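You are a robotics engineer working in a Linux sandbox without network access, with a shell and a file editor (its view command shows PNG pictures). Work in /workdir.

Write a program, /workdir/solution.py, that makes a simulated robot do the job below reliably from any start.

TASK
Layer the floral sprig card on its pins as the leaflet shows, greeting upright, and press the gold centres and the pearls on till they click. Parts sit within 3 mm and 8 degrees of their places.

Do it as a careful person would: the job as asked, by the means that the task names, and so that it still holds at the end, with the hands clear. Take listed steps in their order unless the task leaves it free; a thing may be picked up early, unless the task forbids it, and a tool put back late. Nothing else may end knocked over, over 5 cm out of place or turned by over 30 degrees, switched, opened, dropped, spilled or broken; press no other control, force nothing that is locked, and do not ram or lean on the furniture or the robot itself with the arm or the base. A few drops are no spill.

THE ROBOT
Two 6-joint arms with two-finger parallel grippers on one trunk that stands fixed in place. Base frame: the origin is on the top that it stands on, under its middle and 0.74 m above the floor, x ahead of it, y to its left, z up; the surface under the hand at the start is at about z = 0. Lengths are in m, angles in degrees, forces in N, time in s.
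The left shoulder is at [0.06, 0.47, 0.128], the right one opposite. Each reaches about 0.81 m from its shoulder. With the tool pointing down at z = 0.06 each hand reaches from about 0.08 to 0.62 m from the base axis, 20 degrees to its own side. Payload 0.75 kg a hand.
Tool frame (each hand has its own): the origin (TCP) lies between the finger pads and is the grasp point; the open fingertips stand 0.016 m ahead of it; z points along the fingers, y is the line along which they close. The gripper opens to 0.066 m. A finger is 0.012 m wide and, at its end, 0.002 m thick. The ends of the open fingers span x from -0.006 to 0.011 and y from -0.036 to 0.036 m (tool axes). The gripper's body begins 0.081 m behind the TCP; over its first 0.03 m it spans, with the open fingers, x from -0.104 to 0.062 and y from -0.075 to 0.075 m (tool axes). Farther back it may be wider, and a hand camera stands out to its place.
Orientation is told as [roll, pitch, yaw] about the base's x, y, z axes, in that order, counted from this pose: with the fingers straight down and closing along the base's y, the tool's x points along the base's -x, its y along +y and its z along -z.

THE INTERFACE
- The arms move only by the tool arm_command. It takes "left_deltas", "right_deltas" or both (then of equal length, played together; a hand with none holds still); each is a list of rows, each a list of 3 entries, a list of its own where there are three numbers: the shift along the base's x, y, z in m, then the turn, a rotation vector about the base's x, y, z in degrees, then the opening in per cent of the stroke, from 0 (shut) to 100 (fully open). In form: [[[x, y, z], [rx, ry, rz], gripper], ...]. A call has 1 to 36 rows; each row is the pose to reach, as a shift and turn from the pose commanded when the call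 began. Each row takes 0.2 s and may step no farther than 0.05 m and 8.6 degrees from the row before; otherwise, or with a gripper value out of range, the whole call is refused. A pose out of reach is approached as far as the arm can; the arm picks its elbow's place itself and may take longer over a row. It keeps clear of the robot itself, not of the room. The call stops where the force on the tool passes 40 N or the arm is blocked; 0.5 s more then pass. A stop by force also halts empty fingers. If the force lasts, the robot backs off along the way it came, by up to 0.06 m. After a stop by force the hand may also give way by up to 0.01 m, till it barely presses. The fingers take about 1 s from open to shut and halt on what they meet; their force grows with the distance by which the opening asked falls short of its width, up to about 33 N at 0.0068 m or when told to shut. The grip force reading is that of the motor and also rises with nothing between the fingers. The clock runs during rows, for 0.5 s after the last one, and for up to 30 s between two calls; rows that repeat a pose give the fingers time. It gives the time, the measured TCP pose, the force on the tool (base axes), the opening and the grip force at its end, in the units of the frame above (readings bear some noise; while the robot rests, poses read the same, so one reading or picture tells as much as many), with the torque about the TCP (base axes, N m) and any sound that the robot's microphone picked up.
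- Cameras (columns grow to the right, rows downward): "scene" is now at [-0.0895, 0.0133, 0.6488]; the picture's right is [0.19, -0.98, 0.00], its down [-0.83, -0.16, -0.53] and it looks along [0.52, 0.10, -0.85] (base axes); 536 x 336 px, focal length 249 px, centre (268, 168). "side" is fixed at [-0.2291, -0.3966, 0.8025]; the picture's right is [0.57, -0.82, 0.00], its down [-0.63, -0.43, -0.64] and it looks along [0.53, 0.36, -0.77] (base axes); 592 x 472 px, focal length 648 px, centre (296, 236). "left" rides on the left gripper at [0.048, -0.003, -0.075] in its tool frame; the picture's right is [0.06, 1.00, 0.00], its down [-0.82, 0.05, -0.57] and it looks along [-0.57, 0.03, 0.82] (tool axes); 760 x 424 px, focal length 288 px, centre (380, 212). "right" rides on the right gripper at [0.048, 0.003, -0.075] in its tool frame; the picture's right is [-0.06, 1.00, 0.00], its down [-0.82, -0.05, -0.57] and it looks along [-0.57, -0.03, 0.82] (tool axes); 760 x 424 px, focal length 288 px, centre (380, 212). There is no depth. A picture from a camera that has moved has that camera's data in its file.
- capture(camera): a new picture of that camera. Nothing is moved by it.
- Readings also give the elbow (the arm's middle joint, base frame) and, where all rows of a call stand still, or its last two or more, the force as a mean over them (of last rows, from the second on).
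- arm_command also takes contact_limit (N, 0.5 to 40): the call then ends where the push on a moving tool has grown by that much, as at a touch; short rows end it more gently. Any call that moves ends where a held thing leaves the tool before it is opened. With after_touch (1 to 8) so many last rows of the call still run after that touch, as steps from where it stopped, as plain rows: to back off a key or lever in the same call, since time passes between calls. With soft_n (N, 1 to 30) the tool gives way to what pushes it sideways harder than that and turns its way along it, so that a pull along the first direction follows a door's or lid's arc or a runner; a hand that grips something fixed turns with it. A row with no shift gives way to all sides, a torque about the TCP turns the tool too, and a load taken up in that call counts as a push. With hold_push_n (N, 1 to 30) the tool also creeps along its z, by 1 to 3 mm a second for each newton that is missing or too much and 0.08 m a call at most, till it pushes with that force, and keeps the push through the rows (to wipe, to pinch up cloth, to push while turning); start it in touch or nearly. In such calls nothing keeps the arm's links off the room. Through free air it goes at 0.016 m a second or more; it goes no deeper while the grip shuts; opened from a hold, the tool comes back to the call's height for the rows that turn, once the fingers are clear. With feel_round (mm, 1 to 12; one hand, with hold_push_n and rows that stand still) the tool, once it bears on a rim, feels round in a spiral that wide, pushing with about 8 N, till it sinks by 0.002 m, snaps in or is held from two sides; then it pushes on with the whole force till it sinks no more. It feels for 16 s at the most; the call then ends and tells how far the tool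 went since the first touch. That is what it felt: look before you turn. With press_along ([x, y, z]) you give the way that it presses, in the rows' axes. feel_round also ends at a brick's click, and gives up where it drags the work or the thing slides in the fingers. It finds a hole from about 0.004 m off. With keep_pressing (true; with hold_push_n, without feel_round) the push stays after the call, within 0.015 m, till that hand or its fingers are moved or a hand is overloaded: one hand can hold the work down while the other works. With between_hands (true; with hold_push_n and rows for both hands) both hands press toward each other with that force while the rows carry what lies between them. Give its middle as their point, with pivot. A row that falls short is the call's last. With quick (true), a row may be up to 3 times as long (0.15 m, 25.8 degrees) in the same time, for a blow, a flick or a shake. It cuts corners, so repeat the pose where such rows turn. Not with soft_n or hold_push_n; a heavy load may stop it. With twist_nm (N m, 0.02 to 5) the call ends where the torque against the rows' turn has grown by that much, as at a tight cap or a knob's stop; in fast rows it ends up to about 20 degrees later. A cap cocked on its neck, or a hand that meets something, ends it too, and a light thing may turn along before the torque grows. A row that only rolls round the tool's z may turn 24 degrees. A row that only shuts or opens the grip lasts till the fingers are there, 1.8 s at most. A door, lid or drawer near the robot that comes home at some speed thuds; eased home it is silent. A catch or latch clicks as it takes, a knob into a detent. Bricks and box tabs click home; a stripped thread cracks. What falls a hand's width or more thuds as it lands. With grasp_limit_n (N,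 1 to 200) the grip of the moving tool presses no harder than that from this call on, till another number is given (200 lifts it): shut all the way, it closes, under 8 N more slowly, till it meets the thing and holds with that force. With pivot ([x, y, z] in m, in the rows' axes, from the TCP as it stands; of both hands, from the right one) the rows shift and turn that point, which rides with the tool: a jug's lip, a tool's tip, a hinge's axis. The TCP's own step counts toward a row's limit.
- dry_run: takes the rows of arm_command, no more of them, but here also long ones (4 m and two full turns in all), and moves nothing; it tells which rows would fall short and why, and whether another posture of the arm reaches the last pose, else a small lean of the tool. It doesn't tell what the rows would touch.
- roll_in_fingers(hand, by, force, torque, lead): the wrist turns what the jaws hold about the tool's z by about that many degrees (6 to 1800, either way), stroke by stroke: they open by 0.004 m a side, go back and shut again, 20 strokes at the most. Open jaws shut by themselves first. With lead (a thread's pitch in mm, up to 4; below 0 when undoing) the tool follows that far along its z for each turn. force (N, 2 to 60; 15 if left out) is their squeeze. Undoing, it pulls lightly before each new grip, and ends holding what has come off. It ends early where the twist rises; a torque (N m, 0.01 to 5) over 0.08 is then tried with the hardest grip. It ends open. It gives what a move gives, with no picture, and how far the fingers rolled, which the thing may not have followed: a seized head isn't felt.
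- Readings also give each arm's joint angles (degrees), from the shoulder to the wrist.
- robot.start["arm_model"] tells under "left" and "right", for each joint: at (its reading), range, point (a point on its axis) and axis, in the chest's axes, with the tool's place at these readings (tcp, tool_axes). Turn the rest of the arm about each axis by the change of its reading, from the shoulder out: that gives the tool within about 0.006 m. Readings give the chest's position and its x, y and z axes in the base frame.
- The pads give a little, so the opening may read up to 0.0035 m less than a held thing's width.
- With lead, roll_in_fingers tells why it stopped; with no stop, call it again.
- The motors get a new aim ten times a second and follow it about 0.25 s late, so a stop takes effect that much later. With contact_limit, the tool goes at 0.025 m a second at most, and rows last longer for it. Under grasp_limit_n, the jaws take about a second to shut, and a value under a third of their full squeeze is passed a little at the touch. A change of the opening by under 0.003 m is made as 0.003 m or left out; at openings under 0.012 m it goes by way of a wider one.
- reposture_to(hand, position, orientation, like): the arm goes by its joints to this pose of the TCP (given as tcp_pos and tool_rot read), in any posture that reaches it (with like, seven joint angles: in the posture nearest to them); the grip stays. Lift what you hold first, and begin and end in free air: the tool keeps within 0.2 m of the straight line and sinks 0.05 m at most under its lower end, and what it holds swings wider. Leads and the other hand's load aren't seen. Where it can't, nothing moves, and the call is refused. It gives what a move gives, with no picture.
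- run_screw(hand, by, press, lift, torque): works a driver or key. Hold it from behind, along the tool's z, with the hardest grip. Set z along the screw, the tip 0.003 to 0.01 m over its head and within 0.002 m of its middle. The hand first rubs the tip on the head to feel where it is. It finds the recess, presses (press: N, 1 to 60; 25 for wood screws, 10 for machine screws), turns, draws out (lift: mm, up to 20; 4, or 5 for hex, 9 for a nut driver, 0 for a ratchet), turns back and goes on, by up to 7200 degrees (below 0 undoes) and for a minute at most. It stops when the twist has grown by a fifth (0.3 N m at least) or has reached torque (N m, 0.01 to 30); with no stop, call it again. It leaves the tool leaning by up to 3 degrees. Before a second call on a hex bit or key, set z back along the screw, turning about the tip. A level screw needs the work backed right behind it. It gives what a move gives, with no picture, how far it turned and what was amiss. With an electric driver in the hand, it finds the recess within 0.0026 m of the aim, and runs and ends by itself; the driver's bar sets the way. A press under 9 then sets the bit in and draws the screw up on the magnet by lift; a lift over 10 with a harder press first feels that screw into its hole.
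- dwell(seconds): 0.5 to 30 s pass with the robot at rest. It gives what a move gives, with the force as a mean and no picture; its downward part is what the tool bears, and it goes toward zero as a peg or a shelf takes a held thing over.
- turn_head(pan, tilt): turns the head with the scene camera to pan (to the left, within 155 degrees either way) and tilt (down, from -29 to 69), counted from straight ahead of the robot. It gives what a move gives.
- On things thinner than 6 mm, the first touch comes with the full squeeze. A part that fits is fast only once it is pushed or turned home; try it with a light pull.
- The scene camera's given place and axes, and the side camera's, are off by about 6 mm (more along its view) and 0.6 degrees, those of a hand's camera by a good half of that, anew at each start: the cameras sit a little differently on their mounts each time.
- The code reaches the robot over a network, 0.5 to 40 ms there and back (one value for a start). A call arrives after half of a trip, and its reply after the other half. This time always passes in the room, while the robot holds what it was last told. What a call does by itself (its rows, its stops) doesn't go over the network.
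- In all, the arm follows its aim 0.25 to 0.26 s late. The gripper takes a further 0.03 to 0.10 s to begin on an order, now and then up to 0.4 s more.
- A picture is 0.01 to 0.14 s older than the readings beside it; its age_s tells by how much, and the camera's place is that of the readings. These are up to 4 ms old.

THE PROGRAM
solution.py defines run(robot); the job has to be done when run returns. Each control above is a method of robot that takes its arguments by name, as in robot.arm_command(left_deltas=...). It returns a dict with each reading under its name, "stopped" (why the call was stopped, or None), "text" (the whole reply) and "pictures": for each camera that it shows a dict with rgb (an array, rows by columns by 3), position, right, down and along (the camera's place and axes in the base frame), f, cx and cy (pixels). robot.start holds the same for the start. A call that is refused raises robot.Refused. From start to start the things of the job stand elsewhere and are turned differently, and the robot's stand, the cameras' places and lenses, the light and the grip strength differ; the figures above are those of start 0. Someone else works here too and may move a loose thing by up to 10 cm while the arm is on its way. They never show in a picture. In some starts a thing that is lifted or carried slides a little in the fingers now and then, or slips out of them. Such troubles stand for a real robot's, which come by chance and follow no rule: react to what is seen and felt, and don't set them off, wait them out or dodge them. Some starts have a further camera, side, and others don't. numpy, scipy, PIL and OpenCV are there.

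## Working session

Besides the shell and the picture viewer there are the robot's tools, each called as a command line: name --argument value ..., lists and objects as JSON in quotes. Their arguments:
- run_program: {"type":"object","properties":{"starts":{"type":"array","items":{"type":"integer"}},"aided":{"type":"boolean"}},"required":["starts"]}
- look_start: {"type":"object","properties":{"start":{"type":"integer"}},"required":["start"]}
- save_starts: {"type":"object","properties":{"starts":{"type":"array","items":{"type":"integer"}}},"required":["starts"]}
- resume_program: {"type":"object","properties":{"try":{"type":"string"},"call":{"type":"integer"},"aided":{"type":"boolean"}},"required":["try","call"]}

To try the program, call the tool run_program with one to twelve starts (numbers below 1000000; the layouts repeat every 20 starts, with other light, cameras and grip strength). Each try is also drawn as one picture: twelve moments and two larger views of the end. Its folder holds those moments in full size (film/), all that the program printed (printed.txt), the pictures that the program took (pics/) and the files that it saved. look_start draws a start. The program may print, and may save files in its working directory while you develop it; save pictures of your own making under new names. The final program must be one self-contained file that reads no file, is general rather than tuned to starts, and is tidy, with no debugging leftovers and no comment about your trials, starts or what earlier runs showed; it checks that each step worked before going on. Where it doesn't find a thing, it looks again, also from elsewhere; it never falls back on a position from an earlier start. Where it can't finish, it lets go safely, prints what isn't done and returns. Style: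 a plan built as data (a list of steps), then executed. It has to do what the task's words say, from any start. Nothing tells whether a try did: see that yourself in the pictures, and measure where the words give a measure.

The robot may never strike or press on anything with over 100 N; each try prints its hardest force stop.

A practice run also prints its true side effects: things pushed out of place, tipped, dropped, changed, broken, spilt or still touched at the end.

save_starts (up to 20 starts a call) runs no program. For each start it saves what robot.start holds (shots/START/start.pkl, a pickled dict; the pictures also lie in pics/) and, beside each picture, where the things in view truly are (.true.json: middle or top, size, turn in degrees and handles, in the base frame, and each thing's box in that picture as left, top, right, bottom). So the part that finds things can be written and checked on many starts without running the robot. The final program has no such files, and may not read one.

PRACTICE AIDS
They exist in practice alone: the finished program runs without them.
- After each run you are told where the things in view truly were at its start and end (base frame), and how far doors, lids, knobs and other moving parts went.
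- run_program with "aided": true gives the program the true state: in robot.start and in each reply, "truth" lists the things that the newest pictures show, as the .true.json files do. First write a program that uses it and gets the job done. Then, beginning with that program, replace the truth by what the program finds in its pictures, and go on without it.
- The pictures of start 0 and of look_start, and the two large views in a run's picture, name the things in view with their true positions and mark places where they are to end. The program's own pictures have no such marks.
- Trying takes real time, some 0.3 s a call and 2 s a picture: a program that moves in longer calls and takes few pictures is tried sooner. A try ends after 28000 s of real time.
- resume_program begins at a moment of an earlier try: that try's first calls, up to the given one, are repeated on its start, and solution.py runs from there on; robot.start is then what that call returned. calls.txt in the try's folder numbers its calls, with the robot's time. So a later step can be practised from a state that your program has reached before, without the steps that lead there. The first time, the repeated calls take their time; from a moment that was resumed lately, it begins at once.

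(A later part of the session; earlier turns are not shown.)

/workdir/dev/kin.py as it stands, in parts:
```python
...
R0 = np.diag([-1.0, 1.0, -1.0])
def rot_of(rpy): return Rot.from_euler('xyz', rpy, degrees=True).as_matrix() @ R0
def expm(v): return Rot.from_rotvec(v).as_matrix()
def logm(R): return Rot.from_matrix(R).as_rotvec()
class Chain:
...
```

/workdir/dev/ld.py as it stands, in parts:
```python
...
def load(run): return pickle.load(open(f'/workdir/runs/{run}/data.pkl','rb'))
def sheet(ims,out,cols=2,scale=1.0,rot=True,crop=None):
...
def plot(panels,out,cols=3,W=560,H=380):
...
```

View /workdir/v/a.png

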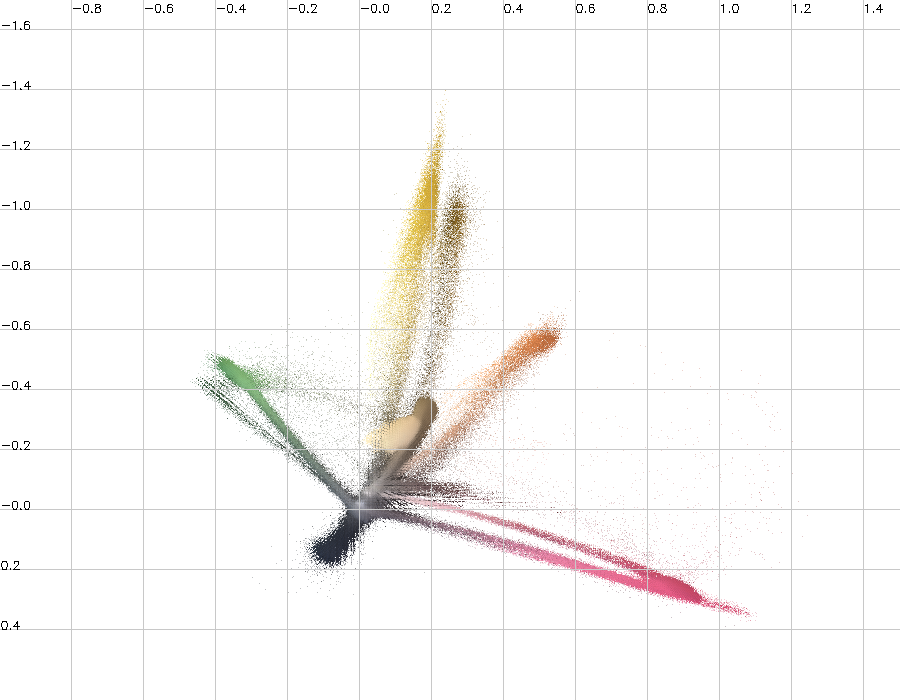

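```bash
cd /workdir/dev; cat > vis0.py <<'EOF'
import numpy as np, cv2
from kin import *
def feat(rgb):
    L=np.log(np.maximum(rgb,0).astype(np.float32)+6); return np.stack([L[...,0]-L[...,1],L[...,2]-L[...,1],L.mean(-1)],-1)
def matref(rgb):
    f=feat(cv2.GaussianBlur(rgb,(0,0),1))[:200:2,::2].reshape(-1,3); m=(abs(f[:,0])<.12)&(abs(f[:,1]-.08)<.07)&(f[:,2]>4.2)
    ref=np.median(f[m],0)
    for _ in range(3):
        m=(np.hypot(*(f[:,:2]-ref[:2]).T)<.05)&(abs(f[:,2]-ref[2])<.3); ref=np.median(f[m],0)
    return ref
def ramp(x,a,b): return np.clip((x-a)/(b-a),0,1)
def band(x,a,b,s): return ramp(x,a-s,a+s)*ramp(x,b+s,b-s)
def member(F,c):
    a,b,l=F[...,0],F[...,1],F[...,2]; sat=np.hypot(a,b); hue=np.degrees(np.arctan2(b,a))
    if c=='pink': return band(hue,-8,40,5)*ramp(sat,.22,.42)
    if c=='orange': return band(hue,-60,-35,4)*ramp(sat,.35,.52)
    if c=='yellow': return band(hue,-95,-66,4)*ramp(sat,.42,.62)
    if c=='green': return band(hue,-155,-108,5)*ramp(sat,.18,.38)
    if c=='wood': return band(hue,-85,-40,5)*band(sat,.16,.55,.05)
    if c=='navy': return band(hue,95,150,10)*ramp(sat,.04,.1)*ramp(l,-.2,-.4)
    if c=='white': return ramp(sat,.25,.15)*ramp(l,0.0,.2)
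    if c=='finger': return ramp(l,-.75,-1.0)*ramp(sat,.5,.35)
    if c=='dark': return ramp(l,-.2,-.6)
class View:
    def __init__(s,pic,ref):
        s.img=pic['rgb'].astype(np.float32); s.soft=cv2.GaussianBlur(s.img,(0,0),.7); s.f=pic['f']; s.c=np.array([pic['cx'],pic['cy']])-.5; s.ref=ref
        s.R0=Rot.from_matrix(np.array([pic['right'],pic['down'],pic['along']])).as_matrix(); s.p0=np.array(pic['position'])*1e3
        s.R=s.R0.copy(); s.p=s.p0.copy()
        F=feat(s.soft)-ref; fm=(member(F,'finger')*(1-member(F,'navy'))>.5).astype(np.uint8)
        fm=cv2.morphologyEx(fm,cv2.MORPH_OPEN,np.ones((3,3))); n,lab,stt,_=cv2.connectedComponentsWithStats(fm)
        s.finger=cv2.dilate(((stt[:,4]>3000)&(np.arange(n)>0))[lab].astype(np.uint8),np.ones((3,3))).astype(np.float32)
    def proj(s,X):
        Y=(X-s.p)@s.R.T; return s.c+s.f*Y[...,:2]/np.maximum(Y[...,2:],1),Y
def samp(img,q,border=0): return cv2.remap(img,q[...,0].astype(np.float32),q[...,1].astype(np.float32),cv2.INTER_LINEAR,borderMode=cv2.BORDER_CONSTANT,borderValue=border)
def find_edges(v,px,nr,cls,reach):
    """offset along nr (from inside to outside) of the nearest boundary of class cls"""
    K=4; o=np.arange(-reach-K,reach+K+1.); q=px[:,None]+o[None,:,None]*nr[:,None]
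    F=feat(samp(v.soft,q))-v.ref; m=member(F,cls); free=1-samp(v.finger,q,1)
    n=len(o)-2*K; sl=lambda A,k:A[:,K+k:K+k+n]
    ins=np.minimum(sl(m,-2),sl(m,-3)); out=np.minimum(1-sl(m,2),1-sl(m,3))
    sc=ins*out*(sl(m,-1)-sl(m,1)+.5)/1.5*np.minimum(np.minimum(sl(free,-3),sl(free,3)),sl(free,0))
    k=np.argmax(sc*(1-.5*np.abs(o[K:-K])/(reach+1)),1); ok=sc[np.arange(len(k)),k]>.3; d=o[K:-K][k]
    t=np.linspace(-3,3,13)
    for _ in range(2):
        c=samp(v.img,px[:,None]+(d[:,None]+t)[...,None]*nr[:,None])
        A=c[:,:2].mean(1); B=c[:,-2:].mean(1); D=A-B; D=D-.6*D.mean(1,keepdims=True)*(cls not in('white','navy','dark'))
        den=((A-B)*D).sum(1)+1e-6; u=((c-B[:,None])*D[:,None]).sum(2)/den[:,None]
        d=d+np.clip(np.clip(u[:,1:-1],-.3,1.3).sum(1)*.5-2.75,-1.5,1.5)
    return d,ok&(np.linalg.norm(A-B,axis=1)>20)
def poly(P,step):
    """closed ccw polygon (n,3) -> samples, tangents"""
    X=[];T=[]
    for a,b in zip(P,np.roll(P,-1,0)):
        L=np.linalg.norm(b-a); 
        n=step if isinstance(step,int) else max(1,int(round(L/step))); s=(np.arange(n)+.5)/n
        X.append(a+s[:,None]*(b-a)); T.append(np.tile((b-a)/L,(n,1)))
    return np.vstack(X),np.vstack(T)
def silhouette(v,X,T,th,out=1):
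    N=np.c_[T[:,1],-T[:,0],0*T[:,0]]*out; near=((v.p-X)*N).sum(1)>0
    X=X-near[:,None]*np.array([0,0,th]); px,Y=v.proj(X); t=v.proj(X+T*.1)[0]-px; t/=np.linalg.norm(t,axis=1)[:,None]+1e-12
    nr=np.c_[-t[:,1],t[:,0]]*out
    vis=(Y[:,2]>20)&(px[:,0]>4)&(px[:,0]<v.img.shape[1]-5)&(px[:,1]>4)&(px[:,1]<v.img.shape[0]-5)
    return X,px,nr,Y,vis,near
def camjac(v,Y,nr):
    g=np.c_[nr/Y[:,2:],-(nr*Y[:,:2]).sum(1)/Y[:,2]**2]*v.f
    return np.c_[g,np.cross(Y,g)]   # Y += t + w x Y
def step(v,x):
    dR=expm(x[3:]); v.R=dR@v.R; v.p=v.p-v.R.T@x[:3]
EOF
cat > ba.py <<'EOF'
from ld import *; from vis0 import *
import sys,os
np.set_printoptions(precision=2,suppress=True,linewidth=200)
G=dict(cx=205,cy=-10,cz=14,chx=61,chy=86, mx0=115,mx1=400,my0=-345,my1=320, px=198,py=220,pz=25,phx=57,phy=82,hr=2.5,
  h0u=-42,h0v=5,h1u=2,h1v=21,h2u=46,h2v=8,h3u=-40,h3v=-41,h4u=40,h4v=-41, lz=23.5,lhub=7,lL=33, bx=366,by=-10,bz=28,bhx=9,bhy=54,bn=4,f=0,k1=0,pcx=0,pcy=0)
LS=np.array([7,9,12,15,18,21,24,27,30]); 
for i,w in enumerate([5,6.5,8.5,9.5,9.5,9,7.5,5.5,3]): G[f'lw{i}']=w
for i,x in enumerate((167,255,343)): G[f'l{i}x']=x; G[f'l{i}y']=-305
BL=dict(LP=(255,-227,23,31,'pink'),LO=(167,-227,20,31,'orange'),LY=(343,-227,17.5,31,'yellow'),SP=(167,-156,16.5,30,'pink'),SO=(343,-156,14.5,30,'orange'),SY=(255,-156,12.5,30,'yellow'))
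TH=np.radians([0,6,12,18,24,29,33])
for k,(x,y,R,z,c) in BL.items():
    G[k+'x']=x;G[k+'y']=y;G[k+'z']=z;G[k+'k']=.4
    for i,r in enumerate([1,.993,.975,.94,.89,.83,.76]): G[f'{k}r{i}']=R*r
G.update(sx=335,sy=220,sz=24,sr=6.5,sw=2.5,s0u=-72,s0v=-24,s1u=-58,s1v=-7,s2u=72,s2v=16)
FIX={'phx','phy','pz','px','py','f','k1','pcx','pcy'}
def rect(x,y,z,hx,hy,n): return poly(np.array([[x-hx,y-hy,z],[x+hx,y-hy,z],[x+hx,y+hy,z],[x-hx,y+hy,z]],float),n)
def uv(x,y,z,P): P=np.array(P,float); return np.c_[x+P[:,1],y-P[:,0],z+(P[:,2] if P.shape[1]>2 else 0*P[:,0])]
def circ(r,n): a=np.arange(n)*2*np.pi/n; return np.c_[np.cos(a),np.sin(a)]*r/np.cos(np.pi/n)
def model(g):
    M={}
    M['card']=(*rect(g['cx'],g['cy'],g['cz'],g['chx'],g['chy'],40),0,'pink',1)
    M['mat']=(*rect((g['mx0']+g['mx1'])/2,(g['my0']+g['my1'])/2,9,(g['mx1']-g['mx0'])/2,(g['my1']-g['my0'])/2,50),9,'wood',-1)
    M['panel']=(*rect(g['px'],g['py'],g['pz'],g['phx'],g['phy'],40),2,'white',1)
    for i in range(5): M[f'hole{i}']=(*poly(uv(g['px'],g['py'],g['pz'],circ(g['hr'],12)+[g[f'h{i}u'],g[f'h{i}v']]),1),0,'dark',1)
    half=[(-g['lhub']*np.sin(a),g['lhub']*np.cos(a)) for a in np.radians([-0,-15,-30])]+[(s,g[f'lw{i}']) for i,s in enumerate(LS)]+[(g['lL'],0)]
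    h=np.array(half); O=np.vstack([h[::-1],h[1:]*[-1,1],(h*[-1,-1])[::-1][1:],(h*[1,-1])[1:-1]])
    for i in range(3): M[f'leaf{i}']=(*poly(uv(g[f'l{i}x'],g[f'l{i}y'],g['lz'],O),1),2.4,'green',1)
    for k,b in BL.items():
        r=np.array([g[f'{k}r{i}'] for i in range(7)]); r=np.r_[r[:0:-1],r]; t=np.r_[-TH[:0:-1],TH]; X=[];T=[]
        for j in range(5):
            a=t+j*2*np.pi/5; Pp=uv(g[k+'x'],g[k+'y'],g[k+'z'],np.c_[r*np.cos(a),r*np.sin(a),-g[k+'k']*(r[6]-r*np.cos(t))]); x,tt=poly(Pp,1); X.append(x[:-1]);T.append(tt[:-1])
        M[k]=(np.vstack(X),np.vstack(T),0,b[4],1)
    hx,hy=g['bhx'],g['bhy']
    M['banner']=(*poly(uv(g['bx'],g['by'],g['bz'],[(-hy,-hx),(hy,-hx),(hy-g['bn'],0),(hy,hx),(-hy,hx),(-hy+g['bn'],0)]),6),5,'navy',1)
    C=[(g['s0u'],g['s0v']),(g['s1u'],g['s1v'])]+[(g[f'h{i}u'],g[f'h{i}v']) for i in range(3)]+[(g['s2u'],g['s2v'])]; C=np.array(C,float); X=[];T=[]
    for j,(a,b) in enumerate(zip(C,C[1:])):
        t=(b-a)/np.linalg.norm(b-a); n=np.array([-t[1],t[0]])*g['sw']; a2=a+t*(8 if j>1 else 1); b2=b-t*(8 if 0<j<4 else 1)
        x,tt=poly(uv(g['sx'],g['sy'],g['sz'],[a2-n,b2-n,b2+n,a2+n]),8); m=np.r_[0:8,16:24]; X.append(x[m]);T.append(tt[m])
    for c in C[2:5]:
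        x,tt=poly(uv(g['sx'],g['sy'],g['sz'],circ(g['sr'],20)+c),1); m=np.r_[3:7,13:17]; X.append(x[m]);T.append(tt[m])
    for c,a in((C[0],225),(C[-1],15)):
        a=np.radians(a+np.array([-45,-15,15,45])); x,tt=poly(uv(g['sx'],g['sy'],g['sz'],c+g['sw']*1.035*np.c_[np.cos(a),np.sin(a)]),1); X.append(x[:-1]);T.append(tt[:-1])
    M['stem']=(np.vstack(X),np.vstack(T),3,'green',1)
    return M
def measure(v,M,reach,only=None):
    out={}
    for k,(X,T,th,cls,sg) in M.items():
        if only and not k.startswith(only): continue
        X,px,nr,Y,vis,near=silhouette(v,X,T,th)
        if k=='panel': vis&=~near
        if k.startswith('hole'): vis&=(Y[:,2]<170)&(reach<8)
        vis&=Y[:,2]<330
        i=np.where(vis)[0]
        if len(i)==0: continue
        d,ok=find_edges(v,px[i],nr[i]*sg,cls,reach); i=i[ok]
        if len(i): out[k]=(i,near[i],nr[i],px[i]+(d[ok]*sg)[:,None]*nr[i])
    return out
def resid(v,M,ms,g=None):
    r=[];Ys=[];N=[]
    for k,(i,near,nr,q) in ms.items():
        px,Y=v.proj(M[k][0][i]-near[:,None]*[0,0,M[k][2]])
        if g: e=(px-v.c); px=px+e*(g['f']/288+g['k1']*.01*(e**2).sum(1,keepdims=True)/288**2)+[g['pcx'],g['pcy']]
        r.append(((q-px)*nr).sum(1)); Ys.append(Y);N.append(nr)
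    return np.concatenate(r),np.vstack(Ys),np.vstack(N)
def fitcam(v,M,sched):
    for reach,sc in sched:
        ms=measure(v,M,reach)
        for _ in range(3):
            r,Y,nr=resid(v,M,ms); J=camjac(v,Y,nr); w=1/(1+(r/sc)**2)/sc**2
            step(v,np.linalg.solve(J.T@(J*w[:,None])+np.diag([.3]*3+[3000]*3),J.T@(w*r)))
    return r
def draw(v,M):
    im=v.img.astype(np.uint8).copy()
    for k,(X,T,th,cls,sg) in M.items():
        X,px,nr,Y,vis,near=silhouette(v,X,T,th)
        for p in px[vis]: cv2.circle(im,tuple(np.round(p*16).astype(int)),14,(0,255,255),-1,cv2.LINE_AA,4)
    return im
if __name__=='__main__':
    P=load('005_start0')[1]; P4=load('004_start0')[1]; PP=P[48:49]+P[57:]+P4[5:22]
    ref={'right':np.array([-.03,.08,5.1]),'left':np.array([-.02,.06,4.95])}
    V=[View(p,ref[p['cam']]) for p in PP]; M=model(G)
    for v in V:
        r=fitcam(v,M,[(40,15),(30,10),(20,6),(12,4),(8,2)]); print(len(r),round(np.median(abs(r)),2),end=' | ')
    def ba(free,sched):
      for reach,sc in sched:
        M=model(G); Ms=[model({**G,k:G[k]+.01}) for k in free]; n=len(free); H=np.eye(n)*.02; b=np.zeros(n); keep=[]; allr=[]
        for v in V:
            fitcam(v,M,[(reach,sc)]) if not G['f'] else 0
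            ms=measure(v,M,reach); r,Y,nr=resid(v,M,ms,G); Jc=camjac(v,Y,nr); w=1/(1+(r/sc)**2)
            Jg=np.array([(r-resid(v,m,ms,{**G,k:G[k]+.01})[0])/.01 for m,k in zip(Ms,free)]).T
            A=np.linalg.inv(Jc.T@(Jc*w[:,None])+np.diag([.01]*3+[100]*3)); B=Jc.T@(Jg*w[:,None]); c=Jc.T@(w*r)
            H+=Jg.T@(Jg*w[:,None])-B.T@A@B; b+=Jg.T@(w*r)-B.T@A@c; keep.append((A,B,c)); allr.append(r)
        x=np.linalg.solve(H,b)
        for k,d in zip(free,x): G[k]+=d
        for v,(A,B,c) in zip(V,keep): step(v,A@(c-B@x))
        print(reach,sc,np.median(abs(np.concatenate(allr))),flush=True)
    free=[k for k in G if k not in FIX]
    ba(free,[(14,6),(14,4),(10,3),(7,2),(6,1),(4,.7),(3,.5),(3,.4)])
    print({k:round(float(x),2) for k,x in G.items()})
    pickle.dump((G,[(v.R,v.p) for v in V]),open('ba.pkl','wb'))
    M=model(G); sheet([draw(V[i],M) for i in (3,12,28,35)],'a',2)
    print([round(float(np.median(abs(resid(v,M,measure(v,M,5))[0]))),2) for v in V])
    ba(free+['f','k1','pcx','pcy'],[(3,.4)]*3); print({k:round(float(G[k]),2) for k in ('f','k1','pcx','pcy','cz','lz','chx','chy','LPz')})
EOF
time python3 ba.py
```

```text
275 1.52 | 370 0.77 | 377 1.03 | 369 0.59 | 415 1.25 | 439 0.72 | 322 0.92 | 401 0.9 | 381 0.84 | 499 0.8 | 358 0.94 | 482 1.23 | 316 1.05 | 236 0.93 | 276 0.96 | 224 0.81 | 264 1.8 | 434 1.14 | 189 2.07 | 433 0.93 | 479 0.65 | 503 0.75 | 300 1.15 | 330 1.64 | 331 0.54 | 186 0.88 | 206 0.78 | 312 0.7 | 157 1.11 | 165 1.13 | 138 0.7 | 235 0.67 | 247 1.18 | 295 1.17 | 268 0.88 | 295 1.46 | 247 1.73 | 277 1.36 | 334 0.56 | 187 1.12 | 279 1.79 | 271 1.49 | 217 2.1 | 231 1.19 | 300 1.77 | 141 0.5 | 190 0.7 | 162 1.08 | 251 1.33 | 340 0.74 | 333 0.72 | 316 1.04 | 356 0.82 | 305 0.85 | 189 1.49 | 218 0.97 | 140 0.17 | 176 0.27 | 278 0.75 | 125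 0.47 | 118 0.51 | 244 2.05 | 14 6 1.1586244106174324
14 4 0.3890110254249689
10 3 0.2280859947151951
7 2 0.18158388137436837
6 1 0.15455961227141102
4 0.7 0.14176440238747828
3 0.5 0.13492405414236247
3 0.4 0.1309030055979369
{'cx': 207.96, 'cy': -9.17, 'cz': 14.33, 'chx': 60.14, 'chy': 85.01, 'mx0': 118.74, 'mx1': 396.63, 'my0': -347.3, 'my1': 328.89, 'px': 198.0, 'py': 220.0, 'pz': 25.0, 'phx': 57.0, 'phy': 82.0, 'hr': 2.42, 'h0u': -42.74, 'h0v': 4.87, 'h1u': 2.13, 'h1v': 20.87, 'h2u': 45.97, 'h2v': 7.93, 'h3u': -40.83, 'h3v': -41.9, 'h4u': 41.13, 'h4v': -41.88, 'lz': 24.38, 'lhub': 6.96, 'lL': 37.37, 'bx': 365.33, 'by': -9.17, 'bz': 27.9, 'bhx': 8.94, 'bhy': 55.62, 'bn': 4.69, 'f': 0.0, 'k1': 0.0, 'pcx': 0.0, 'pcy': 0.0, 'lw0': 4.19, 'lw1': 8.25, 'lw2': 7.49, 'lw3': 10.3, 'lw4': 8.49, 'lw5': 9.75, 'lw6': 6.18, 'lw7': 7.23, 'lw8': 1.03, 'l0x': 167.17, 'l0y': -303.2, 'l1x': 254.76, 'l1y': -303.07, 'l2x': 342.29, 'l2y': -303.04, 'LPx': 254.77, 'LPy': -224.18, 'LPz': 30.79, 'LPk': 0.26, 'LPr0': 23.19, 'LPr1': 22.73, 'LPr2': 22.46, 'LPr3': 21.32, 'LPr4': 20.16, 'LPr5': 18.32, 'LPr6': 16.46, 'LOx': 167.17, 'LOy': -224.13, 'LOz': 30.86, 'LOk': 0.34, 'LOr0': 20.1, 'LOr1': 19.78, 'LOr2': 19.49, 'LOr3': 18.53, 'LOr4': 17.53, 'LOr5': 15.94, 'LOr6': 14.33, 'LYx': 342.36, 'LYy': -224.19, 'LYz': 30.65, 'LYk': 0.4, 'LYr0': 17.66, 'LYr1': 17.36, 'LYr2': 17.13, 'LYr3': 16.26, 'LYr4': 15.42, 'LYr5': 14.0, 'LYr6': 12.64, 'SPx': 167.18, 'SPy': -153.47, 'SPz': 29.9, 'SPk': 0.37, 'SPr0': 16.7, 'SPr1': 16.46, 'SPr2': 16.16, 'SPr3': 15.44, 'SPr4': 14.49, 'SPr5': 13.31, 'SPr6': 11.87, 'SOx': 342.4, 'SOy': -153.48, 'SOz': 29.74, 'SOk': 0.53, 'SOr0': 14.5, 'SOr1': 14.33, 'SOr2': 14.07, 'SOr3': 13.42, 'SOr4': 12.72, 'SOr5': 11.62, 'SOr6': 10.35, 'SYx': 254.77, 'SYy': -153.47, 'SYz': 29.81, 'SYk':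 0.68, 'SYr0': 12.69, 'SYr1': 12.51, 'SYr2': 12.31, 'SYr3': 11.75, 'SYr4': 11.09, 'SYr5': 10.18, 'SYr6': 9.26, 'sx': 323.59, 'sy': 222.02, 'sz': 24.17, 'sr': 7.1, 'sw': 2.67, 's0u': -72.53, 's0v': -23.89, 's1u': -59.56, 's1v': -8.02, 's2u': 71.56, 's2v': 15.73}
[0.14, 0.19, 0.11, 0.12, 0.16, 0.13, 0.14, 0.14, 0.16, 0.18, 0.19, 0.2, 0.13, 0.1, 0.13, 0.07, 0.13, 0.15, 0.1, 0.2, 0.14, 0.15, 0.15, 0.14, 0.12, 0.08, 0.16, 0.2, 0.11, 0.12, 0.13, 0.14, 0.07, 0.13, 0.14, 0.14, 0.11, 0.12, 0.12, 0.13, 0.1, 0.08, 0.11, 0.13, 0.11, 0.12, 0.19, 0.23, 0.26, 0.17, 0.13, 0.14, 0.19, 0.1, 0.1, 0.11, 0.15, 0.17, 0.19, 0.1, 0.09, 0.1]
3 0.4 0.12901473045150408
3 0.4 0.1306534228965086
3 0.4 0.12971915614963278
{'f': 0.04, 'k1': 0.01, 'pcx': 0.14, 'pcy': -0.2, 'cz': 14.35, 'lz': 24.31, 'chx': 60.15, 'chy': 85.0, 'LPz': 30.79}
real	0m51.136s
user	1m9.571s
sys	0m1.323s
```

View /workdir/v/a.png

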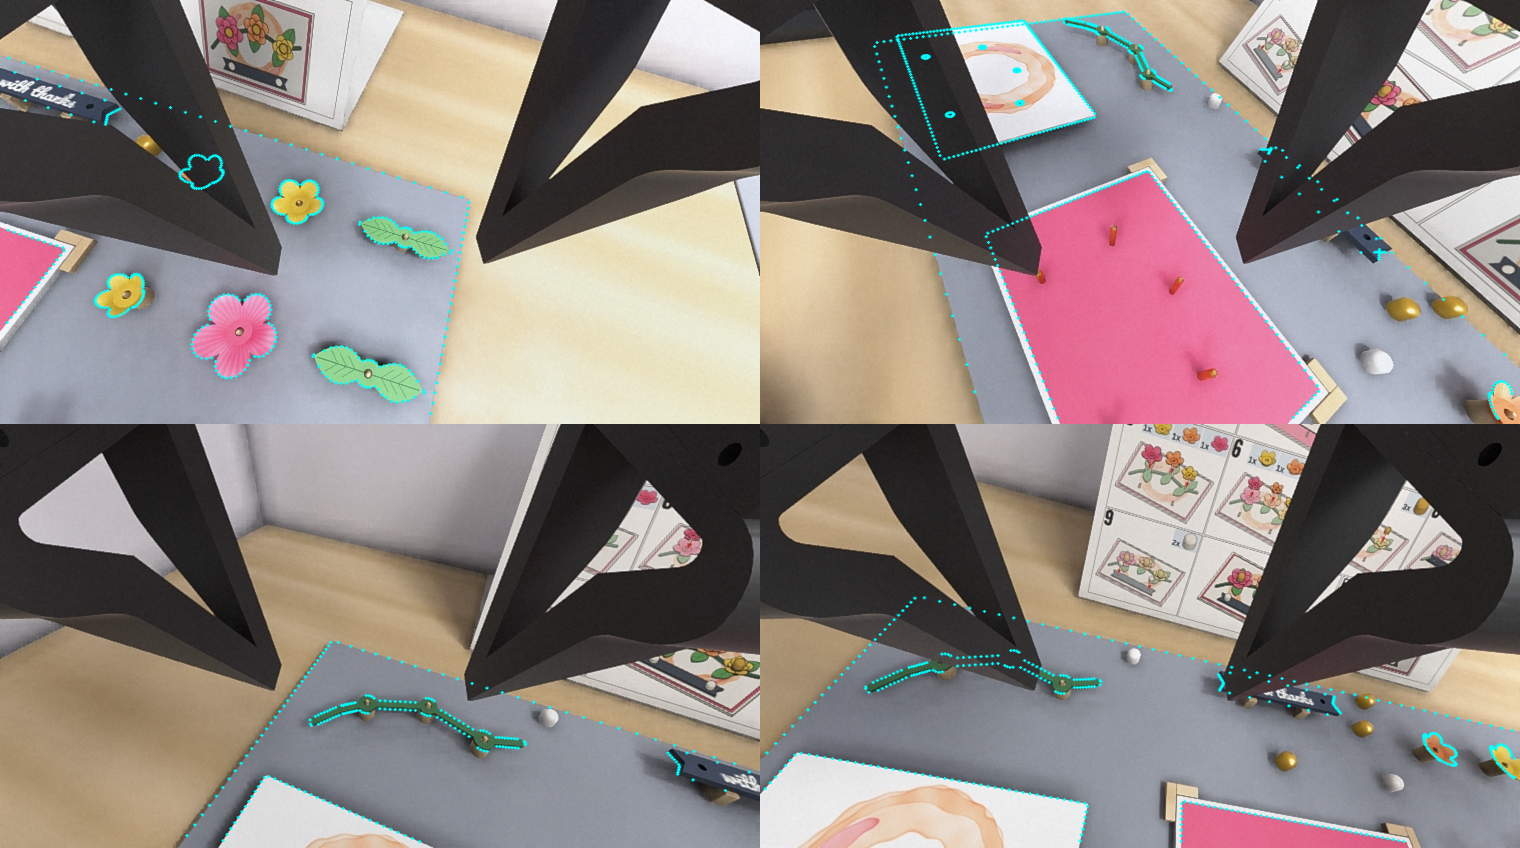

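```bash
cd /workdir/dev; cat > ba2.py <<'EOF'
import ba; from ba import *
G0,poses=pickle.load(open('ba.pkl','rb')); G.update(G0)
for k in('f','k1','pcx','pcy'): G[k]=0
for i,w in enumerate([5,6.5,8.5,9.5,9.5,9,7.5,5.5,3]): G[f'lw{i}']=w
G['lL']=33
G.update(cx=208,cy=-10,l0x=167,l1x=255,l2x=343,l0y=-305,l1y=-305,l2y=-305,pz=25)
for k in BL: G[k+'x']=BL[k][0]; G[k+'y']=-226 if k[0]=='L' else -155
FIX={'cx','cy','l0x','l1x','l2x','pz','py','l1y','f','k1','pcx','pcy'}|{k+'x' for k in BL}; G['py']=220
P=load('005_start0')[1]; P4=load('004_start0')[1]; PP=P[48:49]+P[57:]+P4[5:22]
ref={'right':np.array([-.03,.08,5.1]),'left':np.array([-.02,.06,4.95])}
V=[View(p,ref[p['cam']]) for p in PP]
for v,(R,p) in zip(V,poses): v.R=R;v.p=p
free=[k for k in G if k not in FIX]
for reach,sc in [(6,2),(5,1),(4,.7),(3,.5),(3,.4),(3,.4)]:
    M=model(G); Ms=[model({**G,k:G[k]+.01}) for k in free]; n=len(free); H=np.eye(n)*.02; b=np.zeros(n); keep=[]; allr=[]
    for v in V:
        fitcam(v,M,[(reach,sc)])
        ms=measure(v,M,reach); r,Y,nr=resid(v,M,ms); Jc=camjac(v,Y,nr); w=1/(1+(r/sc)**2)
        Jg=np.array([(r-resid(v,m,ms)[0])/.01 for m,k in zip(Ms,free)]).T
        A=np.linalg.inv(Jc.T@(Jc*w[:,None])+np.diag([.01]*3+[100]*3)); B=Jc.T@(Jg*w[:,None]); c=Jc.T@(w*r)
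        H+=Jg.T@(Jg*w[:,None])-B.T@A@B; b+=Jg.T@(w*r)-B.T@A@c; keep.append((A,B,c)); allr.append(r)
    x=np.linalg.solve(H,b)
    for k,d in zip(free,x): G[k]+=d
    for v,(A,B,c) in zip(V,keep): step(v,A@(c-B@x))
print(np.median(abs(np.concatenate(allr))),{k:round(float(x),2) for k,x in G.items()})
M=model(G); out={}
for name,PP in (('005',P),('004',P4)):
  for i,p in enumerate(PP):
    v=View(p,ref[p['cam']])
    try: r=fitcam(v,M,[(40,15),(30,10),(20,6),(12,4),(8,2),(5,1),(3,.5),(3,.4),(3,.4)])
    except Exception: continue
    out[name,i]=(v.R,v.p,v.R0,v.p0,len(r),np.median(abs(r)))
pickle.dump((G,out),open('ba2.pkl','wb'))
EOF
sed -i "s/M\[f'leaf{i}'\]=(\*poly(uv(g\[f'l{i}x'\],g\[f'l{i}y'\],g\['lz'\],O),1)/M[f'leaf{i}']=(*poly(uv(g[f'l{i}x'],g[f'l{i}y'],g['lz'],O),2)/; s/(-hy+g\['bn'\],0)\]),6)/(-hy+g['bn'],0)]),16)/" ba.py; python3 ba2.py
cat > an3.py <<'EOF'
from ld import *; from kin import *
np.set_printoptions(precision=2,suppress=True,linewidth=200)
G,out=pickle.load(open('ba2.pkl','rb')); log,P=load('005_start0')
E=[];A=[];T=[];C=[]
for i in range(57):
    R,p,R0_,p0,n,m=out['005',i]; st=P[i]['st']; tcp=np.array(st['right_tcp_pos'])*1e3
    loc=R0_@(tcp-p0); t=p+R.T@loc
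    E.append(t-tcp); A.append(np.degrees(logm(R.T@R0_))); T.append(tcp); C.append(t)
E=np.array(E);A=np.array(A);T=np.array(T);n=np.arange(57)
plot([(f'true-read {j}',[(n,E[:,j])]) for j in range(3)]+[(f'rot {j}',[(n,A[:,j])]) for j in range(3)]+[(f'read {j}',[(n,T[:,j])]) for j in range(3)],'a',3,590,300)
EOF
python3 an3.py
```

```text
0.14939689636050357 {'cx': 208.0, 'cy': -10.0, 'cz': 14.28, 'chx': 60.4, 'chy': 85.35, 'mx0': 118.44, 'mx1': 397.44, 'my0': -349.46, 'my1': 329.28, 'px': 197.99, 'py': 220.0, 'pz': 25.0, 'phx': 57.26, 'phy': 82.29, 'hr': 2.43, 'h0u': -42.9, 'h0v': 4.93, 'h1u': 2.13, 'h1v': 20.98, 'h2u': 46.12, 'h2v': 7.99, 'h3u': -40.98, 'h3v': -42.03, 'h4u': 41.24, 'h4v': -42.06, 'lz': 24.45, 'lhub': 6.91, 'lL': 32.43, 'bx': 366.0, 'by': -9.99, 'bz': 27.95, 'bhx': 9.03, 'bhy': 55.85, 'bn': 4.68, 'f': 0.0, 'k1': 0.0, 'pcx': 0.0, 'pcy': 0.0, 'lw0': 5.27, 'lw1': 7.04, 'lw2': 8.37, 'lw3': 9.22, 'lw4': 9.32, 'lw5': 8.62, 'lw6': 7.27, 'lw7': 5.4, 'lw8': 2.88, 'l0x': 167.0, 'l0y': -305.11, 'l1x': 255.0, 'l1y': -305.0, 'l2x': 343.0, 'l2y': -305.02, 'LPx': 255.0, 'LPy': -225.93, 'LPz': 30.77, 'LPk': 0.25, 'LPr0': 23.29, 'LPr1': 22.83, 'LPr2': 22.55, 'LPr3': 21.42, 'LPr4': 20.24, 'LPr5': 18.4, 'LPr6': 16.51, 'LOx': 167.0, 'LOy': -225.86, 'LOz': 30.79, 'LOk': 0.33, 'LOr0': 20.19, 'LOr1': 19.88, 'LOr2': 19.58, 'LOr3': 18.62, 'LOr4': 17.59, 'LOr5': 16.02, 'LOr6': 14.4, 'LYx': 343.0, 'LYy': -225.93, 'LYz': 30.66, 'LYk': 0.4, 'LYr0': 17.74, 'LYr1': 17.43, 'LYr2': 17.2, 'LYr3': 16.34, 'LYr4': 15.48, 'LYr5': 14.06, 'LYr6': 12.68, 'SPx': 167.0, 'SPy': -154.89, 'SPz': 29.89, 'SPk': 0.37, 'SPr0': 16.77, 'SPr1': 16.54, 'SPr2': 16.23, 'SPr3': 15.52, 'SPr4': 14.55, 'SPr5': 13.38, 'SPr6': 11.9, 'SOx': 343.0, 'SOy': -154.9, 'SOz': 29.79, 'SOk': 0.54, 'SOr0': 14.54, 'SOr1': 14.4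, 'SOr2': 14.11, 'SOr3': 13.48, 'SOr4': 12.76, 'SOr5': 11.68, 'SOr6': 10.35, 'SYx': 255.0, 'SYy': -154.89, 'SYz': 29.81, 'SYk': 0.68, 'SYr0': 12.75, 'SYr1': 12.56, 'SYr2': 12.35, 'SYr3': 11.8, 'SYr4': 11.13, 'SYr5': 10.23, 'SYr6': 9.26, 'sx': 324.05, 'sy': 222.04, 'sz': 24.2, 'sr': 7.14, 'sw': 2.68, 's0u': -72.78, 's0v': -23.92, 's1u': -59.77, 's1v': -8.01, 's2u': 71.81, 's2v': 15.83}
```

View /workdir/v/a.png

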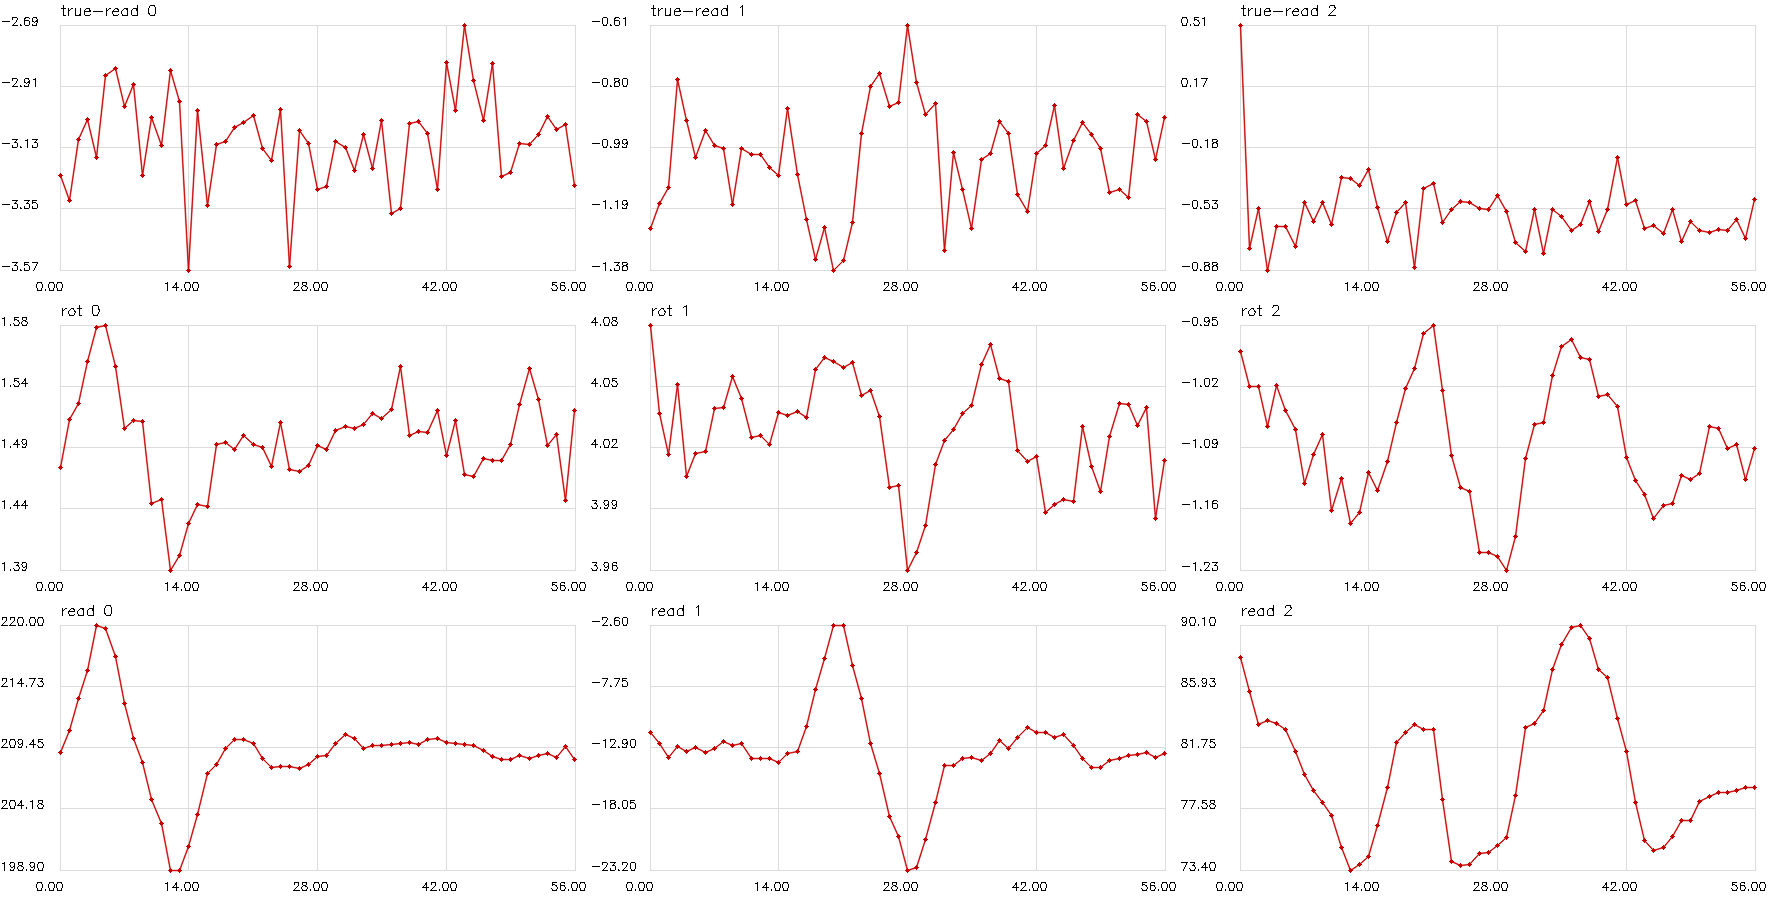

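```bash
cd /workdir/dev; cat > an4.py <<'EOF'
from ld import *; from kin import *
from scipy.optimize import least_squares
np.set_printoptions(precision=2,suppress=True,linewidth=200)
G,out=pickle.load(open('ba2.pkl','rb')); st0=pickle.load(open('../shots/0/start.pkl','rb'))
PP={'005':load('005_start0')[1],'004':load('004_start0')[1]}
for h in('right','left'):
    c=Chain(st0,h); D=[]
    for (nm,i),(R,p,R0_,p0,n,m) in out.items():
        P=PP[nm][i]
        if P['cam']!=h or n<150 or m>.3 or (nm=='005' and i<56) or nm=='004': continue
        st=P['st']; tp=np.array(st[h+'_tcp_pos']); tR=rot_of(st[h+'_tool_rot'])
        q=c.ik(tp,tR,np.radians(np.array(st[h+'_joint angles'])[c.J])); _,_,J=c.fk(q); pts=c.last_pt.copy(); ax=J[3:].T
        loc=R0_@(tp*1e3-p0); t=p+R.T@loc
        e=np.r_[t-tp*1e3,np.degrees(logm(R.T@R0_))]
        D.append((e,J,tR,q,pts,ax,tp,tR.T@(p0-tp*1e3),R0_@tR))
    print(h,len(D),'cam in tool',np.mean([d[7] for d in D],0),np.std([d[7] for d in D],0))
    def basis(d,lvl):
        e,J,tR,q,pts,ax,tp=d[:7]; Jm=np.vstack([J[:3]*1e3*np.pi/180,J[3:]]); Z=np.zeros((3,3))
        B=[np.block([[tR,Z],[Z,tR]]),Jm]
        if lvl>=1:
            # gravity torques from masses at elbow, wrist, hand
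            cs=[(pts[2],1,.9),(pts[4],3,.9),(pts[5],5,.9)]
            tau=np.array([sum(ms*np.cross(m-pts[j],[0,0,-1])@ax[j] for m,k,ms in cs if k>=j) for j in range(6)])
            B.append((Jm*tau)[:,1:5]*5)
        if lvl>=2: B+= [Jm*np.sin(q),Jm*np.cos(q)]
        if lvl>=3: B+= [np.vstack([np.eye(3),Z])]
        return np.hstack(B)
    for d in D[:8]: print('  ',d[0],np.degrees(d[3]))
    for lvl in range(4):
        W=np.array([1,1,1,4,4,4.]); A=np.vstack([basis(d,lvl)*W[:,None] for d in D]); b=np.concatenate([d[0]*W for d in D])
        x=np.linalg.solve(A.T@A+.01*np.eye(A.shape[1]),A.T@b); r=(b-A@x).reshape(-1,6)/W
        print(lvl,'rms',r.std(0),'x',x)
EOF
python3 an4.py
```

```text
right 25 cam in tool [ 47.92   2.99 -74.42] [0.17 0.16 0.15]
   [-3.27 -0.9  -0.48  1.52  4.01 -1.09] [70.2  29.51 76.35  4.41 76.58 69.03]
   [-6.4  -0.78 -5.59  1.69  3.39 -2.38] [ 59.07   5.59 112.84 -14.89  70.22   3.68]
   [-1.22 -0.86 -0.85  2.03  3.53 -1.25] [60.93 11.26 96.79  4.92 58.88 99.45]
   [-4.56  2.16 -4.16  3.22  2.91 -1.39] [ 39.69   0.93 107.71  -5.35  83.91  20.51]
   [-5.6  -1.67 -3.91  1.27  3.9  -1.97] [ 67.22   7.55 109.01  -8.27  72.05  38.93]
   [-2.65  3.82  1.77  3.07  2.83 -1.03] [ 46.33   0.62 105.31  15.02  74.42  11.34]
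   [-1.81  0.43 -1.79  2.29  3.12 -1.75] [ 53.31   1.48 114.16  -0.06  56.18  58.95]
   [-3.25 -3.42 -2.55  1.5   4.26 -0.15] [69.25 30.21 60.86 -3.65 92.67 73.58]
0 rms [0.99 0.75 1.64 0.34 0.26 0.1 ] x [-1.88 -0.32  4.77  0.2   0.07 -0.73 -1.38 -0.8   0.48  4.42  0.13 -0.73]
1 rms [0.88 0.68 1.56 0.32 0.23 0.09] x [-1.79 -0.28  4.45  0.16  0.08 -0.72 -1.39 -0.28 -2.    4.39  0.08 -0.72 -0.11  0.97  0.56 -0.33]
2 rms [0.39 0.44 0.59 0.17 0.14 0.12] x [-1.73 -0.13  5.8   0.15  0.09 -0.66 -1.91 -2.92 -1.05  3.8  -1.2  -0.66 -0.45  0.72  1.33 -2.78  0.69  2.23 -0.39  0.17  1.02 -0.15 -0.18  3.71  0.62  0.59  2.01 -0.15]
3 rms [0.28 0.47 0.59 0.15 0.09 0.07] x [-1.63  0.13  3.66  0.16  0.11 -0.55 -1.54 -3.23 -0.53  4.34 -1.33 -0.55  0.22  0.01 -1.49 -1.57  0.39 -0.71  0.27 -0.82  1.5  -0.13  0.12  2.25  0.23  0.05  1.37 -0.07  0.53 -3.44 -1.88]
left 20 cam in tool [ 48.78  -3.52 -74.84] [0.39 0.47 0.32]
   [ 0.81 -2.08  0.27  0.32  2.33 -6.75] [ 58.41   1.38 115.28 -10.9   70.97  84.1 ]
   [ 0.53 -1.4  -0.68  1.86  1.61 -6.71] [ 77.77  17.55  93.92 -15.42  72.3   90.35]
   [-0.51 -1.09  1.07  0.45 -1.38 -7.01] [58.33 24.71 71.64  5.96 67.97 33.21]
   [ 0.9  -2.34  0.75  1.72  0.92 -6.86] [ 56.8  -13.4  121.69 -14.92  64.36  86.2 ]
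   [-1.91 -0.41 -0.7   2.57  0.88 -6.55] [ 61.64  11.97  99.01 -18.16  61.46  21.19]
   [ 0.82 -2.78  0.63 -2.3   2.26 -6.7 ] [45.66 15.68 88.09  2.39 93.82 55.7 ]
   [-1.92 -0.85  0.06  0.28  1.64 -7.08] [61.08 33.29 66.34 -3.37 85.14  9.79]
   [-0.73 -2.03  0.47  2.16  0.7  -6.64] [ 61.03 -12.04 124.1  -16.56  59.36  56.31]
0 rms [0.34 0.33 0.35 0.07 0.05 0.09] x [ 0.36 -2.68 -1.44  0.1   0.29  3.8  -0.36  0.22 -0.16  0.56  0.22 -3.81]
1 rms [0.34 0.32 0.32 0.06 0.05 0.09] x [ 0.34 -2.73 -1.16  0.1   0.29  3.8  -0.36  0.08  0.07  0.55  0.26 -3.81  0.03 -0.1   0.17  0.33]
2 rms [0.22 0.29 0.34 0.05 0.06 0.08] x [ 0.26 -2.75 -1.08  0.1   0.29  3.73 -0.42  0.02  1.07  0.71  0.17 -3.74  0.07 -0.36  0.39  0.32  0.1  -0.38 -0.3   0.12  0.05 -0.16 -0.04 -0.09  0.23 -0.16  0.18 -0.07]
3 rms [0.15 0.2  0.29 0.06 0.06 0.08] x [ 0.49 -2.85 -1.4   0.07  0.27  3.66 -0.18 -0.28  1.26  0.31  0.47 -3.66  0.15 -0.43 -0.19  0.27 -0.   -0.62 -0.26 -0.15 -0.22 -0.19 -0.05 -0.15  0.19  0.29  0.09 -0.08  1.42  0.38 -0.51]
```

```bash
cd /workdir/dev; python3 -c "
from ld import *
log,P=load('005_start0')
g=lambda a:(255*(a/255.)**.55).astype(np.uint8)
print([p['st']['right_width'] for p in P[50:57]])
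sheet([g(p['rgb']) for p in (P[51],P[53],P[54],P[55])],'a',2,rot=False)
sheet([g(p['rgb'][130:230,260:500]) for p in (P[56],P[53],P[55])]+[g(np.array(Image.open(f'../shots/{s}/pics/000_right.png'))[130:230,260:500,:3]) for s in (1,2,3)],'b',2,3.2,rot=False)
"
```

```text
[0.0528, 0.0399, 0.0301, 0.0199, 0.0101, 0.0, 0.0661]
```

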